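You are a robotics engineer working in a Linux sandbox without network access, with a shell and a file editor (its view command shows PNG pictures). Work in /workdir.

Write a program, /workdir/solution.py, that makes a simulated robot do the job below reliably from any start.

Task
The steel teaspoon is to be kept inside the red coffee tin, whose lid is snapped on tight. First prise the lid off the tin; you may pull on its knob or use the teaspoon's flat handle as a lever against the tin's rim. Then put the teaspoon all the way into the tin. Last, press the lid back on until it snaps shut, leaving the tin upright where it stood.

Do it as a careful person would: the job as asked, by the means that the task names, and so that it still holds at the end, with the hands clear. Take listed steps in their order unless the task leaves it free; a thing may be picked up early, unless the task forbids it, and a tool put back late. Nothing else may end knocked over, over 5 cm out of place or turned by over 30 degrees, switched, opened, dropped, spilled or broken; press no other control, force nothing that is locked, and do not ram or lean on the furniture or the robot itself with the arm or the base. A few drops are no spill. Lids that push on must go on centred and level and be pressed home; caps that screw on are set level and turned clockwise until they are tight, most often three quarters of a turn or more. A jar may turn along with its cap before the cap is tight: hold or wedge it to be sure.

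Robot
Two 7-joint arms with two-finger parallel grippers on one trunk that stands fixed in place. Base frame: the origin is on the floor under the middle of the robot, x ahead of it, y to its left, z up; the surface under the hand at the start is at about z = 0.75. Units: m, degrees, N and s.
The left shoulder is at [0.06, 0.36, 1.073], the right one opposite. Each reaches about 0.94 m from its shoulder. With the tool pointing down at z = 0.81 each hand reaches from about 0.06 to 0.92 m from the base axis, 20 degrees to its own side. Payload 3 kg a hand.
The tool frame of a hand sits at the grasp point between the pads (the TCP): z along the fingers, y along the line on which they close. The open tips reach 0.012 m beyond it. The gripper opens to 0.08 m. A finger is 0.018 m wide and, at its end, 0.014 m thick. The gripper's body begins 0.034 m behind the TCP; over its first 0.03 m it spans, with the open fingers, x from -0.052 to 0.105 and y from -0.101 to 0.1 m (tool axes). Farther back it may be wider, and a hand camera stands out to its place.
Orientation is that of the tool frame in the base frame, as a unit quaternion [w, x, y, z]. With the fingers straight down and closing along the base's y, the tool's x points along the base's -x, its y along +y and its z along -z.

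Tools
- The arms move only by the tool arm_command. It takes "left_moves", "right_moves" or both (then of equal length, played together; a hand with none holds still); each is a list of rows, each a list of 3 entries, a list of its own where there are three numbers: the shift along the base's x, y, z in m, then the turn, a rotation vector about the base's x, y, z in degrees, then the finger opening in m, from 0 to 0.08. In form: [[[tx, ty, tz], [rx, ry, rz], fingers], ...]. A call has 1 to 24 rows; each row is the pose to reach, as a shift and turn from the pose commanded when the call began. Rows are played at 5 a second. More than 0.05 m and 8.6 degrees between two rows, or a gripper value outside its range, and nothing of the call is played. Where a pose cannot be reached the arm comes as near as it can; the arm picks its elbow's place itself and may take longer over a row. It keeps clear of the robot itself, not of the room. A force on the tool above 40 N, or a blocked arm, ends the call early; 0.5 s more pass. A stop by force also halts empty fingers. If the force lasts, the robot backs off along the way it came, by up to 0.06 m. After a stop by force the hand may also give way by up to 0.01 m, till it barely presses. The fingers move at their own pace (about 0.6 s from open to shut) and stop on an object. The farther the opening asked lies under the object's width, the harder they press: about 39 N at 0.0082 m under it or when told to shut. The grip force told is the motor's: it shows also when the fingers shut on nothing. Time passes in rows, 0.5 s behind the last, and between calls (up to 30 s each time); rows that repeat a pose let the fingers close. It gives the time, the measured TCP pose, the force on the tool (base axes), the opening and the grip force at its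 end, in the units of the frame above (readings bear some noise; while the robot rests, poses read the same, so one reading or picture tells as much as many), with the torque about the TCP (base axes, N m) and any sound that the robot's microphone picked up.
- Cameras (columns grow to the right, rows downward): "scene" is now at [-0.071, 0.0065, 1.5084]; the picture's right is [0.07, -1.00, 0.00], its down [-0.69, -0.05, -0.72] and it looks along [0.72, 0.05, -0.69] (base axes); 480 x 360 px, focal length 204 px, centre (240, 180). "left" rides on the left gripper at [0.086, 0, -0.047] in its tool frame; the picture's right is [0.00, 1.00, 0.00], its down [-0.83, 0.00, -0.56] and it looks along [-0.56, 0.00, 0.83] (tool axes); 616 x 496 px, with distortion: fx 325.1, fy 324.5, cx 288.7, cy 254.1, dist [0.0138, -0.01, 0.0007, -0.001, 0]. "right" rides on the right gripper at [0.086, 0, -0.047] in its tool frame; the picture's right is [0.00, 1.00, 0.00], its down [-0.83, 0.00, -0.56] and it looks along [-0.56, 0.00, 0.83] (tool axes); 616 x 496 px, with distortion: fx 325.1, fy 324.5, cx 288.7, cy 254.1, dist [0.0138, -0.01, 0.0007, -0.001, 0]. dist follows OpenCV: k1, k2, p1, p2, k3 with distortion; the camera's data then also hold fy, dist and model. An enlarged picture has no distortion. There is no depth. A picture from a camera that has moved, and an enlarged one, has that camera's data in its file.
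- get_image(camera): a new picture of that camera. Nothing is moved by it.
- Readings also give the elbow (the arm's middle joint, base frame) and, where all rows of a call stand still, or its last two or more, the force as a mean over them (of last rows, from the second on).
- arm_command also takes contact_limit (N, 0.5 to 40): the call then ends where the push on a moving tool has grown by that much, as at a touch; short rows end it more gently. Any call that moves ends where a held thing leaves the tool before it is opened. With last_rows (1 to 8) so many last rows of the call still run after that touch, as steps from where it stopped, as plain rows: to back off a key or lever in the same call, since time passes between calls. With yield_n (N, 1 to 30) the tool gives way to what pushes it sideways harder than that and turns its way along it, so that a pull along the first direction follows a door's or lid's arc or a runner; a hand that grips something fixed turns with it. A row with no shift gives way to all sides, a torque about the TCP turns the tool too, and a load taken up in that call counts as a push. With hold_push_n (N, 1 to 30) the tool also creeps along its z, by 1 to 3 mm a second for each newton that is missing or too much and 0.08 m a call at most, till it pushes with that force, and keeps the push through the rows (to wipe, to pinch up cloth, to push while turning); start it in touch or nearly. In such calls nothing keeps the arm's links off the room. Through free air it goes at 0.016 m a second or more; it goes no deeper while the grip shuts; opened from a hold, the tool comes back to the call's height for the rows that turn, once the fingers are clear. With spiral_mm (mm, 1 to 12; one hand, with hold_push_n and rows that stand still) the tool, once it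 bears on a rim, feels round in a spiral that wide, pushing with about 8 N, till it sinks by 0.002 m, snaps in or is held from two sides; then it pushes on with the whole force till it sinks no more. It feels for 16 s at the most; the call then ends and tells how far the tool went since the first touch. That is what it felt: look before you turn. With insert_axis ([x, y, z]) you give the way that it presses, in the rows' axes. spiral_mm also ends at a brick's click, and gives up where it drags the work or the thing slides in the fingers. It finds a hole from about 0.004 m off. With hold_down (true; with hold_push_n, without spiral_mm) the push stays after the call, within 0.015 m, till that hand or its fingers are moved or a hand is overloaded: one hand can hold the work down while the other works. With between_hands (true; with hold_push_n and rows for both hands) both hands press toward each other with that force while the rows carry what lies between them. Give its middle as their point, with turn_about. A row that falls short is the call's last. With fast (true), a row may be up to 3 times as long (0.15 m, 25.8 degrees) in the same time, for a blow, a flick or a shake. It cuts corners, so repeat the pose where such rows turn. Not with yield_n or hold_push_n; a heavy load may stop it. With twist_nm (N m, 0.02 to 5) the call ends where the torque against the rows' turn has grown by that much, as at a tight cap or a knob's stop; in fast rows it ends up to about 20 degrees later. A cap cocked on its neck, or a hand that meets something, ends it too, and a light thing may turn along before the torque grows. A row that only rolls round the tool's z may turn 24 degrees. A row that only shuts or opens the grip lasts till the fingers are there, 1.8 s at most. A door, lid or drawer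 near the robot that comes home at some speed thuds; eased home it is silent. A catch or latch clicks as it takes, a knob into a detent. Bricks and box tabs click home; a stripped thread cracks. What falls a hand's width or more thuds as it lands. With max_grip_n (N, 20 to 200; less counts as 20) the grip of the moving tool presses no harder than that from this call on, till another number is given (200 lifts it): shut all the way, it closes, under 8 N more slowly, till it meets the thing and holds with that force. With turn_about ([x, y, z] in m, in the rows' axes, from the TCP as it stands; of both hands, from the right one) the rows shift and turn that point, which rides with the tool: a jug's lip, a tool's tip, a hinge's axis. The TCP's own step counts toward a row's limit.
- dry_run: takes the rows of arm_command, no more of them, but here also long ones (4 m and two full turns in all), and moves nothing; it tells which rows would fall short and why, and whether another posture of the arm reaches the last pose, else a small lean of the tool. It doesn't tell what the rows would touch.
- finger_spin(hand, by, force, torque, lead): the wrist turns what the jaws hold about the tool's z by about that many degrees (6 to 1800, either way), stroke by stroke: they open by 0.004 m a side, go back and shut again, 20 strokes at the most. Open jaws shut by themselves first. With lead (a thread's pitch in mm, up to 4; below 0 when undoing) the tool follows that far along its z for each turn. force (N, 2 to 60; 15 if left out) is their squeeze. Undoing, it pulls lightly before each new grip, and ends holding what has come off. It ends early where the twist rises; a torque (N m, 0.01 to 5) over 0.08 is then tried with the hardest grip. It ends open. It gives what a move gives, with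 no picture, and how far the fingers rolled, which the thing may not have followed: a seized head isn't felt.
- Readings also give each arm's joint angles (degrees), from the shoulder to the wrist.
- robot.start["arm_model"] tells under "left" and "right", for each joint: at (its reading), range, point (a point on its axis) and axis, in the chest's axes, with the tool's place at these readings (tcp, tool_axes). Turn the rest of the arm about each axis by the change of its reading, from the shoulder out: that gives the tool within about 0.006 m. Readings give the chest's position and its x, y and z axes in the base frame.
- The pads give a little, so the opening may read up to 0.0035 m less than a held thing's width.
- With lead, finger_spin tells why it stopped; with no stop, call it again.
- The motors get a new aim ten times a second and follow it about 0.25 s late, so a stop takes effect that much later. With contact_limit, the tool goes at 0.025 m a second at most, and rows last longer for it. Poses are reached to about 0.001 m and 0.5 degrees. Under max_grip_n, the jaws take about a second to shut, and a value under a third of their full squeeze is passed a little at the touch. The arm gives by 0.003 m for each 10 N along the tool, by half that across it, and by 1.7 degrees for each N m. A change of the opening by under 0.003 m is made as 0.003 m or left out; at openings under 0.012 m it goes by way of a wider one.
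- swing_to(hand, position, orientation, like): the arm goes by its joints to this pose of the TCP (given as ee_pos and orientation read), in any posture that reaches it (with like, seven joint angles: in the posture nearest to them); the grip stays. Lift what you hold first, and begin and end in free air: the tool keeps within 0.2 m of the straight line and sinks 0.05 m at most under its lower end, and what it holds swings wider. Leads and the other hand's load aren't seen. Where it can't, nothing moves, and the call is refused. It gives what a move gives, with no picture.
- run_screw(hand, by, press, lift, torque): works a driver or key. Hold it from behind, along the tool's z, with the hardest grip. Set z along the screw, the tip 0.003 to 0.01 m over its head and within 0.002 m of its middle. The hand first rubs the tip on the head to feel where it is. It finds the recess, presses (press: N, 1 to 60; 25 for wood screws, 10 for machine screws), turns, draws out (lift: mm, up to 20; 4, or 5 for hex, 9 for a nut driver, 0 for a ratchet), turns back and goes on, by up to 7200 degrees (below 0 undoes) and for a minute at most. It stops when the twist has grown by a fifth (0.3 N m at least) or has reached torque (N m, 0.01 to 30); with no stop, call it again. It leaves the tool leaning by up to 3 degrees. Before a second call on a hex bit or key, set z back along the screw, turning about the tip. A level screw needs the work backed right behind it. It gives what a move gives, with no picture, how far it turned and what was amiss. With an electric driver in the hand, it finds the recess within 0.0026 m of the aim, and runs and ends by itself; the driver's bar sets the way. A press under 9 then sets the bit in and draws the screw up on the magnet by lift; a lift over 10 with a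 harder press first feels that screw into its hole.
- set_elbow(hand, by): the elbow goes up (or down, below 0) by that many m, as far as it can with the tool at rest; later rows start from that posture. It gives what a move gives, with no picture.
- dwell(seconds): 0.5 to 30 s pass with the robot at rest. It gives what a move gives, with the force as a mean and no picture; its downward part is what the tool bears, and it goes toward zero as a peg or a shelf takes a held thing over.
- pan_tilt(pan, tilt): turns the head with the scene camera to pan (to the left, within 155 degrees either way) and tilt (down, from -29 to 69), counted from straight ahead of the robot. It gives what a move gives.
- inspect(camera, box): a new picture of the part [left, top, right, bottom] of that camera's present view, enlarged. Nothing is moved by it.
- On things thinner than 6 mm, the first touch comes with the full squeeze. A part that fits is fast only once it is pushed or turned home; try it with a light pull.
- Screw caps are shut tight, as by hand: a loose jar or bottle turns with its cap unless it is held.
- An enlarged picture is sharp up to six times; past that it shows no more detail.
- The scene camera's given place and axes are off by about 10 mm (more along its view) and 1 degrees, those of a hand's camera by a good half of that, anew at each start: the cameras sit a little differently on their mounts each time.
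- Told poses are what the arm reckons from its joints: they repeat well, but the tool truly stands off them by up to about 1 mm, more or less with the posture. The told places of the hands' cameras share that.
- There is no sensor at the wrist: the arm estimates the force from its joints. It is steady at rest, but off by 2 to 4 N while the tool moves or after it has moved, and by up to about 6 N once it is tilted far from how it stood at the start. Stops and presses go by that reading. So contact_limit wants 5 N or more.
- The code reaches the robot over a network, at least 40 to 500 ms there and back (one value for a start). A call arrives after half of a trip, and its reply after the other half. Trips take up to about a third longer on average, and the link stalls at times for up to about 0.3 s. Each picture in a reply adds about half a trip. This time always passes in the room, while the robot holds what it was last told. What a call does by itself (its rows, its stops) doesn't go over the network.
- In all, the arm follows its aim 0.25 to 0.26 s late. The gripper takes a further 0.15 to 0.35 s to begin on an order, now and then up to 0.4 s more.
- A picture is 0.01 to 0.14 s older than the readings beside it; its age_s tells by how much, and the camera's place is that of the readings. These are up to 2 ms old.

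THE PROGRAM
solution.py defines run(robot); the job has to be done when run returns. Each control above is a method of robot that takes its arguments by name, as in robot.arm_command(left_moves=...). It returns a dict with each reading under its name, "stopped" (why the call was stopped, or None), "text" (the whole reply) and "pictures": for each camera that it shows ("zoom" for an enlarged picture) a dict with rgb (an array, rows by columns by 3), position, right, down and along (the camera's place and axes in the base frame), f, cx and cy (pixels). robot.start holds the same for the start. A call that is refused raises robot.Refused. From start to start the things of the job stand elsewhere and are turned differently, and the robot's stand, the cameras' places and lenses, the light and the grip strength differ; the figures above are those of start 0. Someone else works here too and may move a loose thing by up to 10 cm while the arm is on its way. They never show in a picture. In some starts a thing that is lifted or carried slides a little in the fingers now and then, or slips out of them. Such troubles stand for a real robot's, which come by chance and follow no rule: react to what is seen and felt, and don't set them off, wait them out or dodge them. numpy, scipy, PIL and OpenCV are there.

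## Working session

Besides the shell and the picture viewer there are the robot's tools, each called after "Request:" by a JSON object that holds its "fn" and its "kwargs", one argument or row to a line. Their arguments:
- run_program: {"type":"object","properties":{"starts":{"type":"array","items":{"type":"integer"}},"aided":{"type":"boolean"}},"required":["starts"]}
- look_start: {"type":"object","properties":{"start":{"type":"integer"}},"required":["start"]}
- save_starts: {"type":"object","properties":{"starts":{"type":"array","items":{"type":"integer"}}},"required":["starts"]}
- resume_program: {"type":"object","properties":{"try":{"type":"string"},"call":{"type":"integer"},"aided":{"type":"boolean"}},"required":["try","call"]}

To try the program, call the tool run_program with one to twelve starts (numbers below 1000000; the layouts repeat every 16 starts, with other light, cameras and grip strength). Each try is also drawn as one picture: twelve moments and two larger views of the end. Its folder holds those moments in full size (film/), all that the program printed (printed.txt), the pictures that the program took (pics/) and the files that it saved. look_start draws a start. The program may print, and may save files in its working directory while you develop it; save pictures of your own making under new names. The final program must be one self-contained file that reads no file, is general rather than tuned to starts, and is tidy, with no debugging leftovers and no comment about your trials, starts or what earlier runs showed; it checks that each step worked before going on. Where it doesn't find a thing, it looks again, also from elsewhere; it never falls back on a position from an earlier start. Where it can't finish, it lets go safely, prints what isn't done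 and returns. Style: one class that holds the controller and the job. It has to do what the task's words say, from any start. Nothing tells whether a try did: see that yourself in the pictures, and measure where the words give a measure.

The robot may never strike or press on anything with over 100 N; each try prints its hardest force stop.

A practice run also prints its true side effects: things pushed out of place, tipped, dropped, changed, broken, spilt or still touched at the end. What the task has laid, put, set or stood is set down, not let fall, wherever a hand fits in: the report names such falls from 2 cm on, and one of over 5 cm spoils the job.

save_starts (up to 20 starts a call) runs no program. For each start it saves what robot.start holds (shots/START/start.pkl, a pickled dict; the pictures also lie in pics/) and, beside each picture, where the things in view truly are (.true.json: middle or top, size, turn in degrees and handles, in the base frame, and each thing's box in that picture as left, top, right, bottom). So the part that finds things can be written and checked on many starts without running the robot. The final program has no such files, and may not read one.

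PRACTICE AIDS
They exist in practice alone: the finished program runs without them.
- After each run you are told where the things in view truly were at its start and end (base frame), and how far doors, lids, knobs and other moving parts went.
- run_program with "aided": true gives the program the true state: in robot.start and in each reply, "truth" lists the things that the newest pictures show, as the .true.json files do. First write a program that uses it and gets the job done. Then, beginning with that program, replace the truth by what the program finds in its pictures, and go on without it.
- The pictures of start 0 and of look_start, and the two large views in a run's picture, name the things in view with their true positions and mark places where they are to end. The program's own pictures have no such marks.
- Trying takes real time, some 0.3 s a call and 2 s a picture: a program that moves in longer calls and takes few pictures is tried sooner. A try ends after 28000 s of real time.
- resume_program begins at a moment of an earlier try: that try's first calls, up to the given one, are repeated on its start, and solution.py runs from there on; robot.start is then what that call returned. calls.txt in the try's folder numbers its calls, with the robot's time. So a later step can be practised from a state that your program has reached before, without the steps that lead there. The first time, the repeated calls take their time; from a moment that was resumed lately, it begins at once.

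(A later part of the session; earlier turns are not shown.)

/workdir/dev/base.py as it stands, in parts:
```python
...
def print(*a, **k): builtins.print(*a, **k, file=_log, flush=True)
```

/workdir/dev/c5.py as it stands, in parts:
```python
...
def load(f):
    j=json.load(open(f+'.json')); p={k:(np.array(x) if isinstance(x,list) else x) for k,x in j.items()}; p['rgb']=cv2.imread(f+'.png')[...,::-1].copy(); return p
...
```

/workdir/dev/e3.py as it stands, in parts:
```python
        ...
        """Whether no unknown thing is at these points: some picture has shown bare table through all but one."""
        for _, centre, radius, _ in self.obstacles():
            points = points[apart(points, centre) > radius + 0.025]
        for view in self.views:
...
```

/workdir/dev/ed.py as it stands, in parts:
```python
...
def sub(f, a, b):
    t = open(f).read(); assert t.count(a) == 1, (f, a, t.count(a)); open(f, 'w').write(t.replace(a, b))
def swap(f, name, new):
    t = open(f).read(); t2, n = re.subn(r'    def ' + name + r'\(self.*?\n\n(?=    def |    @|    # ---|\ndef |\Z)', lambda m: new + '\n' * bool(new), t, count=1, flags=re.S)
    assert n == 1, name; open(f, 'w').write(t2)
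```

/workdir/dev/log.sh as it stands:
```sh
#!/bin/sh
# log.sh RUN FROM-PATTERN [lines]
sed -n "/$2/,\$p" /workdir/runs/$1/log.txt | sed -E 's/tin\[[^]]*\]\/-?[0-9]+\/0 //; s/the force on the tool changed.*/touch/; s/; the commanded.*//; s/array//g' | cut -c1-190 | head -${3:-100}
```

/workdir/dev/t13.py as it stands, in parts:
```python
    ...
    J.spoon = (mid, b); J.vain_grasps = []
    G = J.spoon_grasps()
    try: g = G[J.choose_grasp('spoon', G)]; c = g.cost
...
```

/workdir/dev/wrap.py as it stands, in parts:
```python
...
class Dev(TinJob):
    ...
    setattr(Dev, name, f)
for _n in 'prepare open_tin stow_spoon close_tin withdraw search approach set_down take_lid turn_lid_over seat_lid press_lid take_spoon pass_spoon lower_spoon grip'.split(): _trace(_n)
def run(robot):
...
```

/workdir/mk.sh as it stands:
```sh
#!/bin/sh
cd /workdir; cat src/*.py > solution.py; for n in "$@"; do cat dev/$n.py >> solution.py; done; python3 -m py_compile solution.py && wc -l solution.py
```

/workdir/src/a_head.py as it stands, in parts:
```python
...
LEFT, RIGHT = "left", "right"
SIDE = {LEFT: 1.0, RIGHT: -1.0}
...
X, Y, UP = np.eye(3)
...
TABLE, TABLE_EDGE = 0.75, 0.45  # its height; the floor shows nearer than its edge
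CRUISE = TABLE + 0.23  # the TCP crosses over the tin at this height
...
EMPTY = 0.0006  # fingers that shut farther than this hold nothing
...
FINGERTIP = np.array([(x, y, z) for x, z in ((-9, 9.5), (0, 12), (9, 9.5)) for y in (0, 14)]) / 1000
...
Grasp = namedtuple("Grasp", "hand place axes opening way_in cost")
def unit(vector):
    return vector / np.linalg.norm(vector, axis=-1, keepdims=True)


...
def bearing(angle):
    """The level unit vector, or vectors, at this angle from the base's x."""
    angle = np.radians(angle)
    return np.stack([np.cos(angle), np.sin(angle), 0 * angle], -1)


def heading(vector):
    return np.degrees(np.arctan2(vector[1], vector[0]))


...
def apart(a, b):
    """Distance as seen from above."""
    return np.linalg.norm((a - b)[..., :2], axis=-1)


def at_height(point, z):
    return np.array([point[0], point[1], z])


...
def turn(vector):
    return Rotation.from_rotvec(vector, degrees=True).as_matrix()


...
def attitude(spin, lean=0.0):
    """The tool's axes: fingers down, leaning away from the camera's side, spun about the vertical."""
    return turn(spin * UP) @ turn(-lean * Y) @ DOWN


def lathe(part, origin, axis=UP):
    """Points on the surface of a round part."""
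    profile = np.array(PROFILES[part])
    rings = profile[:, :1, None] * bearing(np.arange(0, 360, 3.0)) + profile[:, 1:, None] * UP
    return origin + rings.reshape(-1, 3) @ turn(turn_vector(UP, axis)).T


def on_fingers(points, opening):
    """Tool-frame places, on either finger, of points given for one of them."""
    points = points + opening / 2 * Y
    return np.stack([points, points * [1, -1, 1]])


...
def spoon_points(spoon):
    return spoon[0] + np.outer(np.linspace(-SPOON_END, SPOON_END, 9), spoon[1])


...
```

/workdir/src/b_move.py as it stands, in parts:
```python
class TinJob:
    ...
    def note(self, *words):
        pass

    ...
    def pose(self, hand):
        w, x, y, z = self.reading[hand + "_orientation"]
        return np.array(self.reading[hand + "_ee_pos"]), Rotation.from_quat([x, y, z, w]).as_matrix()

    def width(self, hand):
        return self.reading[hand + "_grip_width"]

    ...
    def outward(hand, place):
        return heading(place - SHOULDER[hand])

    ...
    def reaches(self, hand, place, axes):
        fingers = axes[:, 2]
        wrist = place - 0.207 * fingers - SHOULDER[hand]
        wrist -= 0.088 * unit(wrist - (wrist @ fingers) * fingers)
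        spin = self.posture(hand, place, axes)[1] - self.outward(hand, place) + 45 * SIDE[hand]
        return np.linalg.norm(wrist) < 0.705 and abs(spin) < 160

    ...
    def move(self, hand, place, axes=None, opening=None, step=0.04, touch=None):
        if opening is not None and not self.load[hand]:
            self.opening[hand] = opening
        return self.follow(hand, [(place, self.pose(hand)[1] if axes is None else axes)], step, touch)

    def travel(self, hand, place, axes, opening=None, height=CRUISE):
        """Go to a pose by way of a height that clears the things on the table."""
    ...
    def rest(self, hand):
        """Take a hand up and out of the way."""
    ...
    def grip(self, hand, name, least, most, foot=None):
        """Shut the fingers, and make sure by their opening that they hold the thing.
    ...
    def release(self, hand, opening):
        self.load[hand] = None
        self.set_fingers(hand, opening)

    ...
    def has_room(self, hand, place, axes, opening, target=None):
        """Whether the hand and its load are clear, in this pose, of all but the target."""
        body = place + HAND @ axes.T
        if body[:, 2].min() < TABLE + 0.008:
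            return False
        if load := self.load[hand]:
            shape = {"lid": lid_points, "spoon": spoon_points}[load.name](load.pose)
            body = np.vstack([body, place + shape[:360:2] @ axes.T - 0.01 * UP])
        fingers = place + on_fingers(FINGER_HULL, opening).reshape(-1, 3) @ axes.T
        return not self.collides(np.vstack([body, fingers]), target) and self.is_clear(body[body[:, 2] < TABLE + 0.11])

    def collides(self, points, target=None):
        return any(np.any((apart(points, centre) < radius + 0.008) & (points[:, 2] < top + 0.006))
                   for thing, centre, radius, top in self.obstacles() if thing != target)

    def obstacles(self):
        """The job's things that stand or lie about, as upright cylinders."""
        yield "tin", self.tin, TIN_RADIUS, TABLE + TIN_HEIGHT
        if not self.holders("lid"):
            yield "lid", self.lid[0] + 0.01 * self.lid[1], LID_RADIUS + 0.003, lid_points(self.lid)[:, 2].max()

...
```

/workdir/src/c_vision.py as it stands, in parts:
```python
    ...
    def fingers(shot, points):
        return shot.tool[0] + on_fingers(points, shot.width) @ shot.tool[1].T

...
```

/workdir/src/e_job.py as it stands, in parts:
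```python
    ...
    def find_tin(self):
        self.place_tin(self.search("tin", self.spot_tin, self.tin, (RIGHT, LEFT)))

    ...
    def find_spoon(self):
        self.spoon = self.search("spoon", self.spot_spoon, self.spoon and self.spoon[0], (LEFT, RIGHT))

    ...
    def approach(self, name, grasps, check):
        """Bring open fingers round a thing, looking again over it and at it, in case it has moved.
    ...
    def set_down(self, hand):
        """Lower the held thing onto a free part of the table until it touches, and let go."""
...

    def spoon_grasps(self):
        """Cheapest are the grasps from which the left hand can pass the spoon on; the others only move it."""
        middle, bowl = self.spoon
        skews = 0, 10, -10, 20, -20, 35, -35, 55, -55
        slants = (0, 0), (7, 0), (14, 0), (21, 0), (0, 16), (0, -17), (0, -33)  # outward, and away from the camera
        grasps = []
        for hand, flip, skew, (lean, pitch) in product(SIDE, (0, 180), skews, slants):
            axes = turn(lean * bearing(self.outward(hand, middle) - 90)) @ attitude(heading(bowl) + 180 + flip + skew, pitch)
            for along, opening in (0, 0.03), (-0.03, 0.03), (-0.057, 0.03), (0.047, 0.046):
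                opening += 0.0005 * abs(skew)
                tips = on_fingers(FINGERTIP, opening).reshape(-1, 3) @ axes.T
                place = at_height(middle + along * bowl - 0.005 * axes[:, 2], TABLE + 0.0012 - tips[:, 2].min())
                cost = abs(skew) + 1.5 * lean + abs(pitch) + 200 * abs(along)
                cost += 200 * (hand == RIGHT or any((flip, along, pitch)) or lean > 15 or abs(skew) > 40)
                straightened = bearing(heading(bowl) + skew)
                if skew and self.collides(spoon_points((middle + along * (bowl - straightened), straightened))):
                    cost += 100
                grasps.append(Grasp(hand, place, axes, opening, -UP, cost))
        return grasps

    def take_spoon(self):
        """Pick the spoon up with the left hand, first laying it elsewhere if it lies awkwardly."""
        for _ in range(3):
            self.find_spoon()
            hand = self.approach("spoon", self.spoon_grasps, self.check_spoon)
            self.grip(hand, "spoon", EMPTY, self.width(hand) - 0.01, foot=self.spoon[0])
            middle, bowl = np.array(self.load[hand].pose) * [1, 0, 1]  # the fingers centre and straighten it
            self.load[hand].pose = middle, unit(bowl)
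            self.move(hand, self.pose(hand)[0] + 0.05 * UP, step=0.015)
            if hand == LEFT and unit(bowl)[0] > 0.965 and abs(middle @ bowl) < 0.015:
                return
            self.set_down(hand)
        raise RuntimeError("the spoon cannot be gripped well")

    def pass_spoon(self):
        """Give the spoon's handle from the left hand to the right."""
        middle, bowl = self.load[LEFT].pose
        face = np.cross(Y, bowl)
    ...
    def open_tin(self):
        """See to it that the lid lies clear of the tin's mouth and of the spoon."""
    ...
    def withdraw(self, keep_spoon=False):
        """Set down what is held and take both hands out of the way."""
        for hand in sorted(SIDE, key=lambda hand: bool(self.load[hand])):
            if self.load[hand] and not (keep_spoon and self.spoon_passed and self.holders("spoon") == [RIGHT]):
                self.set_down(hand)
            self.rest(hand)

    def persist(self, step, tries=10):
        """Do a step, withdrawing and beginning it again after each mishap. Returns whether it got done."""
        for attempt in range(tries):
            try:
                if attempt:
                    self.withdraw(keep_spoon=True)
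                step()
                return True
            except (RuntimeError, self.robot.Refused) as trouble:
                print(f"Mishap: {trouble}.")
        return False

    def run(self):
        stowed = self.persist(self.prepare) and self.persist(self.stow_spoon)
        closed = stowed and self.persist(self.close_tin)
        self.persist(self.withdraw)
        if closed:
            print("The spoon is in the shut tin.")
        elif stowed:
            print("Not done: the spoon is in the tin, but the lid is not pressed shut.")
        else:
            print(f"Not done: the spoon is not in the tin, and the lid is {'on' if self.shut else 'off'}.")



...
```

```bash
cd /workdir && cat dev/ed.py && rm -rf src_v3 && cp -r src src_v3 && cd dev && cat > e8.py <<'E'
from ed import *
swap(E, 'spoon_grasps', '''    def spoon_grasps(self):
        """Cheapest are the grasps from which the left hand can pass the spoon on; the others only move it."""
        middle, bowl = self.spoon
        skews = 0, 10, -10, 20, -20, 35, -35, 55, -55
        slants = (0, 0), (7, 0), (14, 0), (21, 0), (0, 16), (0, -17), (0, -33)  # outward, and away from the camera
        grasps = []
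        for hand, flip, skew, (lean, pitch) in product(SIDE, (0, 180), skews, slants):
            axes = attitude(heading(bowl) + 180 + flip + skew, pitch)
            axes = turn(lean * bearing(self.outward(hand, middle) - 90)) @ axes
            for along, opening in (0, 0.03), (-0.03, 0.03), (-0.057, 0.03), (0.047, 0.046):
                opening += 0.0005 * abs(skew)
                tips = on_fingers(FINGERTIP, opening).reshape(-1, 3) @ axes.T
                place = at_height(middle + along * bowl - 0.005 * axes[:, 2], TABLE + 0.0012 - tips[:, 2].min())
                cost = abs(skew) + 1.5 * lean + abs(pitch) + 200 * abs(along) + 300 * self.would_knock(place, axes)
                cost += 200 * (hand == RIGHT or any((flip, along, pitch)) or lean > 15 or abs(skew) > 40)
                grasps.append(Grasp(hand, place, axes, opening, -UP, cost))
        return grasps

    def would_knock(self, place, axes):
        """Whether fingers that shut in this pose would swing the spoon against the tin or the lid."""
        middle, bowl = self.spoon
        straight = bearing(heading(bowl - (bowl @ axes[:, 1]) * axes[:, 1]))
        swung = place + ((middle - place) @ bowl) * straight, straight
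        return straight @ bowl < 0.992 and self.collides(spoon_points(swung), margin=0.016)

    def rake_spoon(self, hand):
        """Draw the spoon away from the tin or the lid with the open fingers."""
        place, axes = self.pose(hand)
        nearest = min((centre for _, centre, _, _ in self.obstacles()), key=lambda centre: apart(centre, place))
        ends = place + np.outer([0.06, 0.04, 0.02], bearing(heading(place - nearest)))
        end = next((end for end in ends if self.has_room(hand, end, axes, self.width(hand))), ends[-1])
        self.move(hand, end, step=0.01, touch=7)
''')
swap(E, 'take_spoon', '''    def take_spoon(self):
        """Pick the spoon up with the left hand, first moving it elsewhere if it lies awkwardly."""
        for _ in range(5):
            self.find_spoon()
            hand = self.approach("spoon", self.spoon_grasps, self.check_spoon)
            if self.would_knock(*self.pose(hand)):
                self.rake_spoon(hand)
                continue
            self.grip(hand, "spoon", EMPTY, self.width(hand) - 0.01, foot=self.spoon[0])
            middle, bowl = np.array(self.load[hand].pose) * [1, 0, 1]  # the fingers centre and straighten it
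            self.load[hand].pose = middle, unit(bowl)
            self.move(hand, self.pose(hand)[0] + 0.015 * UP, step=0.008)
            if hand == LEFT and unit(bowl)[0] > 0.965 and abs(middle @ bowl) < 0.015:
                return
            self.set_down(hand)
        raise RuntimeError("the spoon cannot be gripped well")
''')
sub(B, '''    def collides(self, points, target=None):
        return any(np.any((apart(points, centre) < radius + 0.008) & (points[:, 2] < top + 0.006))''', '''    def collides(self, points, target=None, margin=0.008):
        return any(np.any((apart(points, centre) < radius + margin) & (points[:, 2] < top + 0.006))''')
sub(B, '''            shape = {"lid": lid_points, "spoon": spoon_points}[load.name](load.pose)
            body = np.vstack([body, place + shape[:360:2] @ axes.T - 0.01 * UP])''', '''            shape = lathe("lid", *load.pose)[::4] if load.name == "lid" else spoon_points(load.pose)
            body = np.vstack([body, place + shape @ axes.T - 0.01 * UP])''')
sub(C, '''        for _, centre, radius, _ in self.obstacles():
            points = points[apart(points, centre) > radius + 0.025]''', '''        points = points[points[:, 0] > TABLE_EDGE]
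        for _, centre, radius, _ in self.obstacles():
            points = points[apart(points, centre) > radius + 0.025]''')
sub(E, '''    def persist(self, step, tries=10):''', '''    def let_go(self):
        """Where nothing else works, lower what is held straight down until it touches, and open."""
        for hand in filter(self.load.get, SIDE):
            self.move(hand, at_height(self.pose(hand)[0], TABLE), step=0.005, touch=6)
            self.release(hand, 0.05)
            self.rest(hand)

    def persist(self, step, tries=10):''')
sub(E, '''        self.persist(self.withdraw)
        if closed:''', '''        if not self.persist(self.withdraw):
            self.persist(self.let_go, tries=1)
        if closed:''')
E
python3 e8.py && cd .. && sed -i "s/take_spoon pass_spoon/take_spoon rake_spoon let_go pass_spoon/" dev/wrap.py && ./mk.sh wrap && cat dev/invert.py dev/t13.py
```

```text
import re
A, B, C, D, E = ['/workdir/src/' + n for n in ('a_head.py', 'b_move.py', 'c_vision.py', 'd_find.py', 'e_job.py')]
def sub(f, a, b):
    t = open(f).read(); assert t.count(a) == 1, (f, a, t.count(a)); open(f, 'w').write(t.replace(a, b))
def swap(f, name, new):
    t = open(f).read(); t2, n = re.subn(r'    def ' + name + r'\(self.*?\n\n(?=    def |    @|    # ---|\ndef |\Z)', lambda m: new + '\n' * bool(new), t, count=1, flags=re.S)
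    assert n == 1, name; open(f, 'w').write(t2)
1245 solution.py
def _stage_invert(s):
    s.find_tin(); s.take_lid()
    facing = {h: attitude(-90 * sd, 78) for h, sd in SIDE.items()}
    s.travel(RIGHT, LID_PASS - facing[RIGHT] @ s.load[RIGHT].pose[0], facing[RIGHT])
    o, a = s.lid
    axes = turn(turn_vector(facing[LEFT][:, 2], a)) @ facing[LEFT]
    place = o + 0.001 * a + (LID_RADIUS - 0.001) * axes[:, 1] * np.sign(-axes[0, 1])
    s.travel(LEFT, place - 0.05 * a, axes, 0.024); s.move(LEFT, place, axes, step=0.01)
    s.grip(LEFT, 'lid', 0.0006, 0.01)
    s.load[LEFT].footing = s.in_tool(LEFT, (o + KNOB_TOP * a, -a))
    s.release(RIGHT, 0.05); s.move(RIGHT, s.pose(RIGHT)[0] - 0.06 * facing[RIGHT][:, 2]); s.rest(RIGHT)
    s.set_down(LEFT); s.rest(LEFT)
    s.note('STAGED')
_open = Dev.open_tin
def _open2(s):
    if not getattr(s, 'staged', 0):
        s.staged = 1; _stage_invert(s)
    return _open(s)
Dev.open_tin = _open2
from off import *
J = Off(); J.is_clear = lambda p: True
rng = np.random.default_rng(0)
res = []
t0 = time.time()
for n in range(int(sys.argv[1])):
    J.tin = np.array([rng.uniform(.63, .86), rng.uniform(-.18, 0), .75])
    J.lid = (J.tin + [-.12, -.2, 0], M.UP)
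    while 1:
        mid = J.tin + rng.uniform(0.05, 0.2) * M.bearing(rng.uniform(0, 360)); b = M.bearing(rng.uniform(0, 360))
        P = M.spoon_points((mid, b))
        gap = M.apart(P, J.tin).min() - M.TIN_RADIUS
        if gap > 0.008 and M.apart(P, J.lid[0]).min() > 0.063 and mid[0] > 0.48: break
    J.spoon = (mid, b); J.vain_grasps = []
    G = J.spoon_grasps()
    try: g = G[J.choose_grasp('spoon', G)]; c = g.cost
    except RuntimeError: c = -1
    res.append((M.apart(mid, J.tin), gap, c, mid[0]))
res = np.array(res); print(time.time() - t0)
for lo, hi in ((0, .08), (.08, .1), (.1, .12), (.12, .14), (.14, .17), (.17, .2)):
    r = res[(res[:, 0] > lo) & (res[:, 0] <= hi)]
    print(lo, hi, len(r), 'none', (r[:, 2] < 0).sum(), 'direct', ((r[:, 2] >= 0) & (r[:, 2] < 200)).sum(), 'swing', (r[:, 2] > 300).sum(), r[r[:, 2] < 0][:, 3].round(2))
```

```bash
cd /workdir && cat > dev/beside.py <<'E'
# stage: the spoon lands right beside the tin, several times
def _stow(s):
    rng = np.random.default_rng(int(s.reading['clock'] * 1000))
    s.open_tin()
    for k in range(4):
        for attempt in range(5):
            try:
                s.take_spoon(); break
            except RuntimeError as e:
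                builtins.print('Mishap', e); s.withdraw(); s.open_tin()
        else: raise SystemExit
        s.note('TAKEN', k, s.truth['red coffee tin']['centre'])
        if k == 3: break
        try:
            for _ in range(50):
                a = rng.uniform(40, 220); axes = attitude(a + rng.choice([90, -90]) + rng.uniform(-20, 20))
                place = s.tin + 0.074 * bearing(a) + 0.118 * UP
                if s.reaches(LEFT, place, axes) and s.reaches(LEFT, at_height(place, CRUISE), axes): break
            s.travel(LEFT, place, axes); s.release(LEFT, 0.03); s.note('STAGED')
        except RuntimeError: pass
        s.rest(LEFT)
    s.withdraw(); s.find_tin()
    raise SystemExit
Dev.stow_spoon = _stow
E
./mk.sh wrap beside
```

```text
1269 solution.py
```

Request:
{"fn": "run_program", "kwargs": {
  "starts": [45,40,43,46,39,41],
  "aided": true
}}

```text
start 45: the program ran to its end; ended at 125 s after 76 calls; force stops 0; side effects: none; picture: runs/031_start45/film.png
truly, at the start (base frame, m): red coffee tin middle [0.755, -0.028, 0.817], turned 74.0 degrees; teaspoon middle [0.633, 0.073, 0.757], turned -91.0 degrees; coffee tin lid middle [0.755, -0.028, 0.893], turned 74.0 degrees; mug middle [0.8, 0.35, 0.797], turned -160.0 degrees
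truly, at the end (base frame, m): red coffee tin middle [0.753, -0.04, 0.817], turned 74.0 degrees; teaspoon middle [0.785, 0.042, 0.757], turned 173.0 degrees; coffee tin lid middle [0.64, -0.223, 0.772], turned 76.0 degrees
Mishap no hand gets at the spoon
Mishap no hand gets at the spoon
Mishap no hand gets at the spoon
Mishap no hand gets at the spoon
Mishap no hand gets at the spoon
t=125 calls=76 shots=27 cpu=11

start 40: the program ran to its end; ended at 557 s after 281 calls; force stops 1, the hardest at 40 N; side effects: none; picture: runs/031_start40/film.png
truly, at the start (base frame, m): red coffee tin middle [0.795, -0.126, 0.817], turned 171.0 degrees; teaspoon middle [0.759, 0.201, 0.757], turned -53.0 degrees; coffee tin lid middle [0.795, -0.126, 0.893], turned 171.0 degrees
truly, at the end (base frame, m): red coffee tin middle [0.796, -0.126, 0.817], turned 172.0 degrees; teaspoon middle [0.578, 0.102, 0.757], turned -32.0 degrees; coffee tin lid middle [0.68, -0.321, 0.772], turned 171.0 degrees
Mishap: the left hand fell short of its pose.
Mishap: the left hand fell short of its pose.
Mishap: the left hand fell short of its pose.
Mishap: the left hand fell short of its pose.
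Mishap: the left hand fell short of its pose.
Mishap: the left hand fell short of its pose.
Mishap: the left hand fell short of its pose.
Mishap: the left hand fell short of its pose.
Mishap: the left hand fell short of its pose.
Mishap: the left hand fell short of its pose.
Not done: the spoon is not in the tin, and the lid is off.
t=557 calls=281 shots=58 cpu=25

start 43: the program ran to its end; ended at 551 s after 288 calls; force stops 0; side effects: none; picture: runs/031_start43/film.png
truly, at the start (base frame, m): red coffee tin middle [0.697, -0.052, 0.817], turned -151.0 degrees; teaspoon middle [0.508, 0.042, 0.757], turned 123.0 degrees; coffee tin lid middle [0.697, -0.052, 0.893], turned -151.0 degrees; mug middle [0.8, 0.35, 0.797], turned -160.0 degrees
truly, at the end (base frame, m): red coffee tin middle [0.689, -0.065, 0.817], turned -151.0 degrees; teaspoon middle [0.729, 0.016, 0.757], turned 144.0 degrees; coffee tin lid middle [0.58, -0.26, 0.772], turned -151.0 degrees
Mishap no hand gets at the spoon
Mishap the spoon cannot be gripped well
Mishap the spoon cannot be gripped well
Mishap the spoon cannot be gripped well
Mishap the spoon cannot be gripped well
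t=550 calls=288 shots=84 cpu=42

start 46: the program ran to its end; ended at 518 s after 296 calls; force stops 2, the hardest at 40 N; side effects: none; picture: runs/031_start46/film.png
truly, at the start (base frame, m): red coffee tin middle [0.758, -0.005, 0.817], turned 66.0 degrees; teaspoon middle [0.698, 0.17, 0.757], turned 142.0 degrees; coffee tin lid middle [0.758, -0.005, 0.893], turned 66.0 degrees
truly, at the end (base frame, m): red coffee tin middle [0.773, -0.009, 0.817], turned 67.0 degrees; teaspoon middle [0.701, 0.01, 0.757], turned -92.0 degrees; coffee tin lid middle [0.637, -0.201, 0.772], turned 65.0 degrees
Mishap the spoon is not where it was
Mishap no hand gets at the spoon
Mishap the spoon cannot be gripped well
Mishap the spoon cannot be gripped well
Mishap the spoon cannot be gripped well
Mishap the spoon cannot be gripped well
t=518 calls=296 shots=88 cpu=39

start 39: the program ran to its end; ended at 730 s after 437 calls; force stops 2, the hardest at 40 N; side effects: none; picture: runs/031_start39/film.png
truly, at the start (base frame, m): red coffee tin middle [0.674, -0.112, 0.817], turned -147.0 degrees; teaspoon middle [0.652, 0.106, 0.757], turned 109.0 degrees; coffee tin lid middle [0.674, -0.112, 0.893], turned -147.0 degrees
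truly, at the end (base frame, m): red coffee tin middle [0.703, -0.134, 0.817], turned -147.0 degrees; teaspoon middle [0.624, -0.132, 0.758], turned 68.0 degrees; coffee tin lid middle [0.599, -0.321, 0.772], turned -144.0 degrees
truly, parts that move: gas knob turns from 0 (shut) to 120 (open) degrees: 0 at the start, 0 to 0 on the way, 0 at the end; igniter button slides from 0 (shut) to 4 (open) mm: -0 at the start, -0 to -0 on the way, -0 at the end
Mishap the spoon is nowhere to be seen
Mishap the spoon slipped out of the left hand
Mishap the spoon slipped out of the left hand
Mishap: the spoon slipped out of the left hand.
Mishap no hand gets at the spoon
Mishap the spoon is not where it was
Mishap the spoon cannot be gripped well
Mishap the spoon cannot be gripped well
Mishap the spoon cannot be gripped well
t=730 calls=437 shots=122 cpu=58

start 41: the program ran to its end; ended at 575 s after 274 calls; force stops 0; side effects: none; picture: runs/031_start41/film.png
truly, at the start (base frame, m): red coffee tin middle [0.84, -0.155, 0.817], turned -179.0 degrees; teaspoon middle [0.625, 0.001, 0.757], turned -134.0 degrees; mug middle [0.85, 0.3, 0.797], turned -160.0 degrees
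truly, at the end (base frame, m): red coffee tin middle [0.84, -0.155, 0.817], turned -179.0 degrees; teaspoon middle [0.58, 0.101, 0.757], turned 95.0 degrees; coffee tin lid middle [0.721, -0.361, 0.772], turned -179.0 degrees
truly, parts that move: gas knob turns from 0 (shut) to 120 (open) degrees: 0 at the start, 0 to 0 on the way, 0 at the end
Mishap: the left hand fell short of its pose.
Mishap: the left hand fell short of its pose.
Mishap: the left hand fell short of its pose.
Mishap: the left hand fell short of its pose.
Mishap: the left hand fell short of its pose.
Mishap: the left hand fell short of its pose.
Mishap: the left hand fell short of its pose.
Mishap: the left hand fell short of its pose.
Mishap: the left hand fell short of its pose.
Mishap: the left hand fell short of its pose.
Not done: the spoon is not in the tin, and the lid is off.
t=575 calls=274 shots=57 cpu=23
```

```bash
cd /workdir && dev/log.sh 031_start45 TAKEN 30; echo -----; dev/log.sh 031_start40 TAKEN 60; echo ----; dev/log.sh 031_start41 TAKEN 30
```

```text
  . TAKEN 0 [0.755, -0.028, 0.817]
  . #35 heard: thud
  . STAGED
take_spoon t=59 #37
   search t=59 #37 spoon
        . shot 13 left #39 [0.6819 0.085  1.09  ] oon[0.785, 0.042, 0.757]/173/18 lid[0.64, -0.223, 0.772]/76/0
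        . spoon 0.9749 [  0.7866   0.0401 170.5      1.    ]
   approach t=62 #39 spoon
        . !!! no hand gets at the spoon ('left', ([0.6819, 0.085 , 1.09  ]), 0.0598) ('right', ([ 0.4804, -0.3599,  1.1227]), 0.0395)
withdraw t=62 #39
open_tin t=66 #40
   search t=66 #40 tin
        . shot 14 right #42 [ 0.6738 -0.0676  1.0906] oon[0.785, 0.042, 0.757]/173/18 lid[0.64, -0.223, 0.772]/76/0
        . tin still [ 0.7523 -0.0394  0.75  ] 0.943
   search t=68 #42 lid
        . shot 15 right #44 [ 0.5819 -0.2361  1.0891] oon[0.785, 0.042, 0.757]/173/18 lid[0.64, -0.223, 0.772]/76/0
        . lid (([ 0.6396, -0.222 ,  0.7514]), ([-0.0061, -0.0004,  1.    ])) 0.947
take_spoon t=70 #44
   search t=70 #44 spoon
        . shot 16 left #47 [0.6819 0.0879 1.0911] oon[0.785, 0.042, 0.757]/173/18 lid[0.64, -0.223, 0.772]/76/0
        . spoon 0.9706 [  0.7865   0.0397 170.5      1.    ]
   approach t=75 #47 spoon
        . !!! no hand gets at the spoon ('left', ([0.6819, 0.0879, 1.0911]), 0.0598) ('right', ([ 0.48  , -0.3596,  1.1233]), 0.0395)
withdraw t=75 #47
open_tin t=79 #48
   search t=79 #48 tin
        . shot 17 right #50 [ 0.6772 -0.075   1.0907] oon[0.785, 0.042, 0.757]/173/18 lid[0.64, -0.223, 0.772]/76/0
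        . tin still [ 0.7527 -0.0397  0.75  ] 0.9492
   search t=82 #50 lid
        . shot 18 right #52 [ 0.5816 -0.2351  1.0892] oon[0.785, 0.042, 0.757]/173/18 lid[0.64, -0.223, 0.772]/76/0
-----
  . TAKEN 0 [0.795, -0.126, 0.817]
  . #35 left hand out of reach, approached as far as the arm can: row 15 (row 15: the arm is stretched; short by 0.009 m and 8.0 degrees)
  . #36 left hand out of reach, approached as far as the arm can: row 1 (row 1: the arm is stretched; short by 0.012 m and 0.0 degrees)
withdraw t=65 #36
   set_down t=65 #36 left
        . #39 stopped in row 6 (left hand): touch
open_tin t=83 #43
   search t=83 #43 tin
        . shot 13 right #45 [ 0.7079 -0.1539  1.0902] oon[0.578, 0.103, 0.757]/-152/13 lid[0.68, -0.321, 0.772]/171/0
        . tin still [ 0.7959 -0.1267  0.75  ] 0.92
   search t=85 #45 lid
        . shot 14 right #47 [ 0.6208 -0.3244  1.0904] oon[0.578, 0.103, 0.757]/-152/13 lid[0.68, -0.321, 0.772]/171/0
        . lid (([ 0.6833, -0.321 ,  0.75  ]), ([-0.0127,  0.0004,  0.9999])) 0.9052
take_spoon t=87 #47
   search t=87 #47 spoon
        . shot 15 left #50 [0.5256 0.1261 1.0902] oon[0.578, 0.103, 0.757]/-152/13 lid[0.68, -0.321, 0.772]/171/0
        . spoon 0.9292 [   0.5769    0.1039 -151.        1.    ]
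   approach t=91 #50 spoon
        . shot 16 left #53 [0.5764 0.1042 0.839 ] oon[0.63, 0.104, 0.757]/-153/13 lid[0.68, -0.321, 0.772]/171/0
        . spoon 0.8662 [   0.6272    0.1005 -154.        1.    ]
        . shot 17 left #57 [0.6278 0.1004 0.839 ] oon[0.638, 0.104, 0.757]/-153/13 lid[0.68, -0.321, 0.772]/171/0
        . spoon 0.9971 [   0.6375    0.1031 -152.        1.    ]
        . shot 18 left #60 [0.6377 0.1032 0.7632] oon[0.638, 0.104, 0.757]/-153/13 lid[0.68, -0.321, 0.772]/171/0
        . still 0.0
   grip t=107 #60 left spoon 0.0006 0.0199
     . width 0.005
  . TAKEN 0 [0.795, -0.126, 0.817]
  . #65 left hand out of reach, approached as far as the arm can: row 1 (row 1: the arm is stretched; short by 0.003 m and 2.0 degrees)
  . #66 left hand out of reach, approached as far as the arm can: row 1 (row 1: the arm is stretched; short by 0.012 m and 0.0 degrees)
withdraw t=120 #66
   set_down t=120 #66 left
        . #69 stopped in row 6 (left hand): touch
open_tin t=139 #73
   search t=139 #73 tin
        . shot 19 right #75 [ 0.7078 -0.1554  1.091 ] oon[0.58, 0.098, 0.757]/45/13 lid[0.68, -0.321, 0.772]/171/0
        . tin still [ 0.796  -0.1264  0.75  ] 0.9235
   search t=142 #75 lid
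        . shot 20 right #77 [ 0.6242 -0.3236  1.0886] oon[0.58, 0.098, 0.757]/45/13 lid[0.68, -0.321, 0.772]/171/0
        . lid (([ 0.6828, -0.3209,  0.7508]), ([-0.01  , -0.0069,  0.9999])) 0.9167
take_spoon t=145 #77
   search t=145 #77 spoon
        . shot 21 left #80 [0.5286 0.1286 1.09  ] oon[0.58, 0.098, 0.757]/45/13 lid[0.68, -0.321, 0.772]/171/0
        . spoon 0.9483 [ 0.5777  0.0984 47.      1.    ]
   approach t=150 #80 spoon
        . shot 22 left #83 [0.5776 0.0978 0.8374] oon[0.58, 0.098, 0.757]/45/13 lid[0.68, -0.321, 0.772]/171/0
        . spoon 0.9892 [ 0.5814  0.0977 46.5     1.    ]
        . shot 23 left #86 [0.5813 0.0977 0.7631] oon[0.58, 0.098, 0.757]/45/13 lid[0.68, -0.321, 0.772]/171/0
        . still 0.0
   grip t=161 #86 left spoon 0.0006 0.0199
     . width 0.005
  . TAKEN 0 [0.795, -0.126, 0.817]
  . #90 left hand out of reach, approached as far as the arm can: row 7 (row 7: the arm is stretched; short by 0.026 m and 3.0 degrees)
  . #91 left hand out of reach, approached as far as the arm can: row 1 (row 1: the arm is stretched; short by 0.012 m and 0.0 degrees)
withdraw t=171 #91
   set_down t=171 #91 left
        . #94 stopped in row 6 (left hand): touch
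open_tin t=189 #98
   search t=189 #98 tin
        . shot 24 right #100 [ 0.7072 -0.1551  1.0909] oon[0.58, 0.099, 0.757]/77/5 lid[0.68, -0.321, 0.772]/171/0
        . tin still [ 0.7961 -0.1269  0.75  ] 0.9362
----
  . TAKEN 0 [0.84, -0.155, 0.817]
  . #33 left hand out of reach, approached as far as the arm can: row 15 (row 15: the arm is stretched; short by 0.008 m and 6.0 degrees)
  . #34 left hand out of reach, approached as far as the arm can: row 1 (row 1: the arm is stretched; short by 0.009 m and 7.0 degrees)
  . #35 left hand out of reach, approached as far as the arm can: row 1 (row 1: the arm is stretched; short by 0.012 m and 0.0 degrees)
withdraw t=64 #35
   set_down t=64 #35 left
        . #38 stopped in row 6 (left hand): touch
open_tin t=82 #42
   search t=82 #42 tin
        . shot 13 right #44 [ 0.7177 -0.187   1.0909] oon[0.579, 0.102, 0.757]/116/0 lid[0.721, -0.361, 0.772]/-179/0
        . tin still [ 0.8399 -0.1546  0.75  ] 0.9408
   search t=86 #44 lid
        . shot 14 right #46 [ 0.661  -0.36    1.0906] oon[0.579, 0.102, 0.757]/116/0 lid[0.721, -0.361, 0.772]/-179/0
        . lid (([ 0.7233, -0.3594,  0.7508]), ([-0.0156, -0.009 ,  0.9998])) 0.8857
take_spoon t=88 #46
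   search t=88 #46 spoon
        . shot 15 left #49 [0.527  0.1259 1.0901] oon[0.579, 0.102, 0.757]/116/0 lid[0.721, -0.361, 0.772]/-179/0
        . spoon 0.9585 [  0.5801   0.0988 116.5      1.    ]
   approach t=93 #49 spoon
        . shot 16 left #52 [0.5797 0.0987 0.8389] oon[0.579, 0.102, 0.757]/116/0 lid[0.721, -0.361, 0.772]/-179/0
        . spoon 0.9784 [  0.5796   0.1004 116.       1.    ]
        . shot 17 left #55 [0.5803 0.1005 0.7631] oon[0.579, 0.102, 0.757]/116/0 lid[0.721, -0.361, 0.772]/-179/0
        . still 0.0476
   grip t=104 #55 left spoon 0.0006 0.0201
     . width 0.005
  . TAKEN 0 [0.84, -0.155, 0.817]
  . #59 left hand out of reach, approached as far as the arm can: row 7 (row 7: the arm is stretched; short by 0.029 m and 4.0 degrees)
  . #60 left hand out of reach, approached as far as the arm can: row 1 (row 1: the arm is stretched; short by 0.012 m and 0.0 degrees)
withdraw t=114 #60
   set_down t=114 #60 left
```

```bash
cd /workdir && dev/log.sh 031_start43 TAKEN 90; echo -----; dev/log.sh 031_start46 TAKEN 110
```

```text
  . TAKEN 0 [0.697, -0.052, 0.817]
  . #37 heard: thud
  . STAGED
take_spoon t=65 #39
   search t=65 #39 spoon
        . shot 14 left #41 [0.6643 0.0473 1.0906] oon[0.729, 0.016, 0.757]/144/18 lid[0.58, -0.26, 0.772]/-151/0
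        . spoon 0.9944 [  0.731    0.0137 144.       1.    ]
   approach t=68 #41 spoon
        . !!! no hand gets at the spoon ('left', ([0.6643, 0.0473, 1.0906]), 0.06) ('right', ([ 0.4801, -0.3595,  1.1231]), 0.0394)
withdraw t=68 #41
open_tin t=72 #42
   search t=72 #42 tin
        . shot 15 right #44 [ 0.6431 -0.0787  1.0901] oon[0.729, 0.016, 0.757]/144/18 lid[0.58, -0.26, 0.772]/-151/0
        . tin still [ 0.6902 -0.0672  0.75  ] 0.9362
   search t=75 #44 lid
        . shot 16 right #46 [ 0.5217 -0.2724  1.0904] oon[0.729, 0.016, 0.757]/144/18 lid[0.58, -0.26, 0.772]/-151/0
        . lid (([ 0.5808, -0.2615,  0.752 ]), ([-0.0188,  0.0036,  0.9998])) 0.9339
take_spoon t=77 #46
   search t=77 #46 spoon
        . shot 17 left #49 [0.6642 0.0491 1.091 ] oon[0.729, 0.016, 0.757]/144/18 lid[0.58, -0.26, 0.772]/-151/0
        . spoon 0.9937 [  0.73     0.0134 144.       1.    ]
   approach t=83 #49 spoon
        . shot 18 left #52 [0.6926 0.042  0.8384] oon[0.729, 0.016, 0.757]/144/18 lid[0.58, -0.26, 0.772]/-151/0
        . spoon 0.9859 [  0.7299   0.0161 142.5      1.    ]
        . shot 19 left #55 [0.6926 0.0457 0.7643] oon[0.729, 0.016, 0.757]/144/18 lid[0.58, -0.26, 0.772]/-151/0
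        . still 0.0
   rake_spoon t=94 #55 left
        . #56 stopped in row 1 (left hand): touch
   search t=96 #56 spoon
        . shot 20 left #59 [0.6648 0.0489 1.0912] oon[0.729, 0.016, 0.757]/144/18 lid[0.58, -0.26, 0.772]/-151/0
        . spoon 0.9938 [  0.7305   0.0137 144.       1.    ]
   approach t=100 #59 spoon
        . shot 21 right #63 [0.6923 0.0431 0.8375] oon[0.729, 0.016, 0.757]/144/18 lid[0.58, -0.26, 0.772]/-151/0
        . spoon 0.9803 [  0.7312   0.0155 143.5      1.    ]
        . shot 22 right #66 [0.6927 0.0451 0.7644] oon[0.729, 0.016, 0.757]/144/18 lid[0.58, -0.26, 0.772]/-151/0
        . still 0.0
   rake_spoon t=114 #66 right
        . #67 stopped in row 3 (right hand): touch
   search t=116 #67 spoon
        . shot 23 left #71 [0.6647 0.0493 1.0903] oon[0.729, 0.016, 0.757]/144/18 lid[0.58, -0.26, 0.772]/-151/0
        . spoon 0.9923 [  0.7315   0.0133 144.       1.    ]
   approach t=125 #71 spoon
        . shot 24 left #74 [0.6933 0.0417 0.8378] oon[0.729, 0.016, 0.757]/144/18 lid[0.58, -0.26, 0.772]/-151/0
        . spoon 0.9901 [  0.73     0.0164 142.5      1.    ]
        . #76 stopped in row 6 (left hand): touch
        . shot 25 left #77 [0.6923 0.046  0.7646] oon[0.729, 0.016, 0.757]/144/18 lid[0.58, -0.26, 0.772]/-151/0
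        . still 0.0
   rake_spoon t=136 #77 left
   search t=139 #78 spoon
        . shot 26 left #81 [0.6663 0.0499 1.0907] oon[0.729, 0.016, 0.757]/144/18 lid[0.58, -0.26, 0.772]/-151/0
        . spoon 0.9899 [  0.7305   0.0134 144.       1.    ]
   approach t=144 #81 spoon
        . shot 27 right #85 [0.6929 0.0423 0.8394] oon[0.729, 0.016, 0.757]/144/18 lid[0.58, -0.26, 0.772]/-151/0
        . spoon 0.9766 [  0.731    0.0156 143.5      1.    ]
        . shot 28 right #88 [0.6934 0.0446 0.7645] oon[0.729, 0.016, 0.757]/144/18 lid[0.58, -0.26, 0.772]/-151/0
        . still 0.0
   rake_spoon t=158 #88 right
        . #89 stopped in row 1 (right hand): touch
   search t=160 #89 spoon
        . shot 29 left #93 [0.665  0.05   1.0904] oon[0.729, 0.016, 0.757]/144/18 lid[0.58, -0.26, 0.772]/-151/0
        . spoon 0.9945 [  0.7304   0.0136 144.       1.    ]
   approach t=169 #93 spoon
        . shot 30 left #96 [0.6911 0.0425 0.8381] oon[0.729, 0.016, 0.757]/144/18 lid[0.58, -0.26, 0.772]/-151/0
        . spoon 0.9867 [  0.73     0.0161 142.5      1.    ]
        . #98 stopped in row 6 (left hand): touch
        . shot 31 left #99 [0.6929 0.0458 0.7641] oon[0.729, 0.016, 0.757]/144/18 lid[0.58, -0.26, 0.772]/-151/0
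        . still 0.0
   rake_spoon t=180 #99 left
     . !!! the spoon cannot be gripped well ('left', ([0.6934, 0.1059, 0.7644]), 0.0629) ('right', ([ 0.4797, -0.3598,  1.1232]), 0.0403)
withdraw t=183 #100
open_tin t=189 #102
   search t=189 #102 tin
        . shot 32 right #104 [ 0.6357 -0.0919  1.0902] oon[0.729, 0.016, 0.757]/144/18 lid[0.58, -0.26, 0.772]/-151/0
        . tin still [ 0.6904 -0.0671  0.75  ] 0.933
   search t=191 #104 lid
        . shot 33 right #106 [ 0.5215 -0.2734  1.0898] oon[0.729, 0.016, 0.757]/144/18 lid[0.58, -0.26, 0.772]/-151/0
        . lid (([ 0.5811, -0.2614,  0.7516]), ([-0.0101,  0.0029,  0.9999])) 0.931
take_spoon t=194 #106
   search t=194 #106 spoon
        . shot 34 left #109 [0.6652 0.0496 1.0895] oon[0.729, 0.016, 0.757]/144/18 lid[0.58, -0.26, 0.772]/-151/0
        . spoon 0.9896 [  0.7305   0.0136 144.       1.    ]
   approach t=199 #109 spoon
        . shot 35 right #113 [0.6923 0.0427 0.838 ] oon[0.729, 0.016, 0.757]/144/18 lid[0.58, -0.26, 0.772]/-151/0
        . spoon 0.9815 [  0.731    0.0156 143.5      1.    ]
        . shot 36 right #116 [0.6934 0.045  0.7647] oon[0.729, 0.016, 0.757]/144/18 lid[0.58, -0.26, 0.772]/-151/0
        . still 0.0
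   rake_spoon t=213 #116 right
        . #117 stopped in row 2 (right hand): touch
   search t=215 #117 spoon
        . shot 37 left #121 [0.6636 0.0504 1.0909] oon[0.729, 0.016, 0.757]/144/18 lid[0.58, -0.26, 0.772]/-151/0
-----
  . TAKEN 0 [0.758, -0.005, 0.817]
  . STAGED
take_spoon t=85 #53
   search t=85 #53 spoon
        . shot 18 left #55 [0.6321 0.0377 1.0897] oon[0.701, 0.01, 0.757]/-92/5 lid[0.637, -0.201, 0.772]/65/0
        . spoon 0.9353 [  0.7009   0.0095 -92.       1.    ]
   approach t=88 #55 spoon
        . !!! no hand gets at the spoon ('left', ([0.6321, 0.0377, 1.0897]), 0.0602) ('right', ([ 0.4801, -0.3592,  1.1231]), 0.0404)
withdraw t=88 #55
open_tin t=92 #56
   search t=92 #56 tin
        . shot 19 right #58 [ 0.6661 -0.0526  1.0896] oon[0.701, 0.01, 0.757]/-92/5 lid[0.637, -0.201, 0.772]/65/0
        . tin still [ 0.7723 -0.0107  0.75  ] 0.9424
   search t=94 #58 lid
        . shot 20 right #60 [ 0.5797 -0.2175  1.0903] oon[0.701, 0.01, 0.757]/-92/5 lid[0.637, -0.201, 0.772]/65/0
        . lid (([ 0.6375, -0.2015,  0.7503]), ([0.0016, 0.0039, 1.    ])) 0.9477
take_spoon t=97 #60
   search t=97 #60 spoon
        . shot 21 left #63 [0.6479 0.0381 1.0903] oon[0.701, 0.01, 0.757]/-92/5 lid[0.637, -0.201, 0.772]/65/0
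        . spoon 0.928 [  0.7006   0.011  -92.5      1.    ]
   approach t=102 #63 spoon
        . shot 22 left #66 [0.7023 0.0694 0.846 ] oon[0.701, 0.01, 0.757]/-92/5 lid[0.637, -0.201, 0.772]/65/0
        . spoon 0.8662 [  0.7023   0.0079 -94.       1.    ]
        . #68 stopped in row 6 (left hand): touch
        . shot 23 left #69 [0.7046 0.0653 0.7726] oon[0.701, 0.01, 0.757]/-92/5 lid[0.637, -0.201, 0.772]/65/0
        . still 0.1
   rake_spoon t=111 #69 left
   search t=115 #70 spoon
        . shot 24 left #73 [0.6496 0.0368 1.0903] oon[0.701, 0.01, 0.757]/-92/5 lid[0.637, -0.201, 0.772]/65/0
        . spoon 0.936 [  0.701    0.0095 -92.5      1.    ]
   approach t=120 #73 spoon
        . shot 25 right #77 [0.7031 0.0681 0.8384] oon[0.701, 0.01, 0.757]/-92/5 lid[0.637, -0.201, 0.772]/65/0
        . spoon 0.9722 [  0.7025   0.0075 -93.       1.    ]
        . shot 26 right #80 [0.705  0.0659 0.7649] oon[0.701, 0.01, 0.757]/-92/5 lid[0.637, -0.201, 0.772]/65/0
        . still 0.0
   rake_spoon t=134 #80 right
        . #81 stopped in row 2 (right hand): touch
   search t=135 #81 spoon
        . shot 27 left #85 [0.6492 0.0371 1.0907] oon[0.701, 0.01, 0.757]/-92/5 lid[0.637, -0.201, 0.772]/65/0
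        . spoon 0.9289 [  0.7011   0.0105 -92.5      1.    ]
   approach t=145 #85 spoon
        . shot 28 left #88 [0.7028 0.0677 0.838 ] oon[0.701, 0.01, 0.757]/-92/5 lid[0.637, -0.201, 0.772]/65/0
        . spoon 0.9718 [  0.7021   0.0085 -93.       1.    ]
        . #90 stopped in row 6 (left hand): the force on the tool passed its limit at 40 N (the readings are from after the stop)
        . shot 29 left #91 [0.7036 0.0668 0.7643] oon[0.701, 0.01, 0.757]/-92/5 lid[0.637, -0.201, 0.772]/65/0
        . still 0.0
   rake_spoon t=154 #91 left
   search t=158 #92 spoon
        . shot 30 left #95 [0.6498 0.0379 1.0905] oon[0.701, 0.01, 0.757]/-92/5 lid[0.637, -0.201, 0.772]/65/0
        . spoon 0.9263 [  0.7013   0.0109 -92.5      1.    ]
   approach t=162 #95 spoon
        . shot 31 left #98 [0.7018 0.0694 0.8465] oon[0.701, 0.01, 0.757]/-92/5 lid[0.637, -0.201, 0.772]/65/0
        . spoon 0.8789 [  0.7023   0.0079 -94.       1.    ]
        . #100 stopped in row 7 (left hand): touch
        . shot 32 left #101 [0.7041 0.0648 0.7726] oon[0.701, 0.01, 0.757]/-92/5 lid[0.637, -0.201, 0.772]/65/0
        . still 0.1
   rake_spoon t=173 #101 left
   search t=178 #102 spoon
        . shot 33 left #105 [0.6502 0.0361 1.0907] oon[0.701, 0.01, 0.757]/-92/5 lid[0.637, -0.201, 0.772]/65/0
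        . spoon 0.9409 [  0.7011   0.0105 -92.5      1.    ]
   approach t=182 #105 spoon
        . shot 34 right #109 [0.7032 0.0679 0.838 ] oon[0.701, 0.01, 0.757]/-92/5 lid[0.637, -0.201, 0.772]/65/0
        . spoon 0.9727 [  0.7029   0.0067 -93.5      1.    ]
        . shot 35 right #112 [0.7056 0.0649 0.7649] oon[0.701, 0.01, 0.757]/-92/5 lid[0.637, -0.201, 0.772]/65/0
        . still 0.0
   rake_spoon t=196 #112 right
        . #113 stopped in row 2 (right hand): touch
     . !!! the spoon cannot be gripped well ('left', ([0.4791, 0.3596, 1.1227]), 0.0402) ('right', ([0.705 , 0.066 , 0.7649]), 0.0474)
withdraw t=198 #113
open_tin t=203 #115
   search t=203 #115 tin
        . shot 36 right #117 [ 0.6703 -0.0603  1.0919] oon[0.701, 0.01, 0.757]/-92/5 lid[0.637, -0.201, 0.772]/65/0
        . tin still [ 0.7722 -0.0105  0.75  ] 0.933
   search t=206 #117 lid
        . shot 37 right #119 [ 0.579  -0.2173  1.0887] oon[0.701, 0.01, 0.757]/-92/5 lid[0.637, -0.201, 0.772]/65/0
        . lid (([ 0.637 , -0.2017,  0.7507]), ([0.0026, 0.0039, 1.    ])) 0.9517
take_spoon t=208 #119
   search t=208 #119 spoon
        . shot 38 left #122 [0.6495 0.0349 1.0905] oon[0.701, 0.01, 0.757]/-92/5 lid[0.637, -0.201, 0.772]/65/0
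        . spoon 0.932 [  0.7008   0.0099 -92.5      1.    ]
   approach t=213 #122 spoon
        . shot 39 left #125 [0.702  0.0668 0.8378] oon[0.701, 0.01, 0.757]/-92/5 lid[0.637, -0.201, 0.772]/65/0
        . spoon 0.9656 [  0.7017   0.0099 -93.       1.    ]
        . shot 40 left #128 [0.7039 0.068  0.7644] oon[0.701, 0.01, 0.757]/-92/5 lid[0.637, -0.201, 0.772]/65/0
        . still 0.0
   rake_spoon t=222 #128 left
        . #129 stopped in row 2 (left hand): touch
   search t=223 #129 spoon
        . shot 41 left #132 [0.6497 0.0384 1.0905] oon[0.701, 0.01, 0.757]/-92/5 lid[0.637, -0.201, 0.772]/65/0
        . spoon 0.9248 [  0.7008   0.0099 -92.5      1.    ]
   approach t=227 #132 spoon
        . shot 42 left #135 [0.7019 0.0688 0.8465] oon[0.701, 0.01, 0.757]/-92/5 lid[0.637, -0.201, 0.772]/65/0
        . spoon 0.9186 [  0.7026   0.0125 -93.5      1.    ]
        . shot 43 left #138 [0.7043 0.0709 0.7727] oon[0.701, 0.01, 0.757]/-92/5 lid[0.637, -0.201, 0.772]/65/0
        . still 0.1111
   rake_spoon t=236 #138 left
        . #139 stopped in row 2 (left hand): touch
   search t=238 #139 spoon
        . shot 44 left #142 [0.6503 0.0407 1.0899] oon[0.701, 0.01, 0.757]/-92/5 lid[0.637, -0.201, 0.772]/65/0
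        . spoon 0.9302 [  0.7013   0.0104 -92.5      1.    ]
   approach t=243 #142 spoon
        . shot 45 right #146 [0.703  0.0694 0.8383] oon[0.701, 0.01, 0.757]/-92/5 lid[0.637, -0.201, 0.772]/65/0
        . spoon 0.9667 [  0.7028   0.0064 -93.       1.    ]
        . shot 46 right #149 [0.7059 0.0655 0.765 ] oon[0.701, 0.01, 0.757]/-92/5 lid[0.637, -0.201, 0.772]/65/0
        . still 0.0
   rake_spoon t=256 #149 right
        . #150 stopped in row 2 (right hand): touch
   search t=258 #150 spoon
        . shot 47 left #154 [0.6496 0.0351 1.0905] oon[0.701, 0.01, 0.757]/-92/5 lid[0.637, -0.201, 0.772]/65/0
        . spoon 0.9518 [  0.7011   0.011  -93.       1.    ]
```

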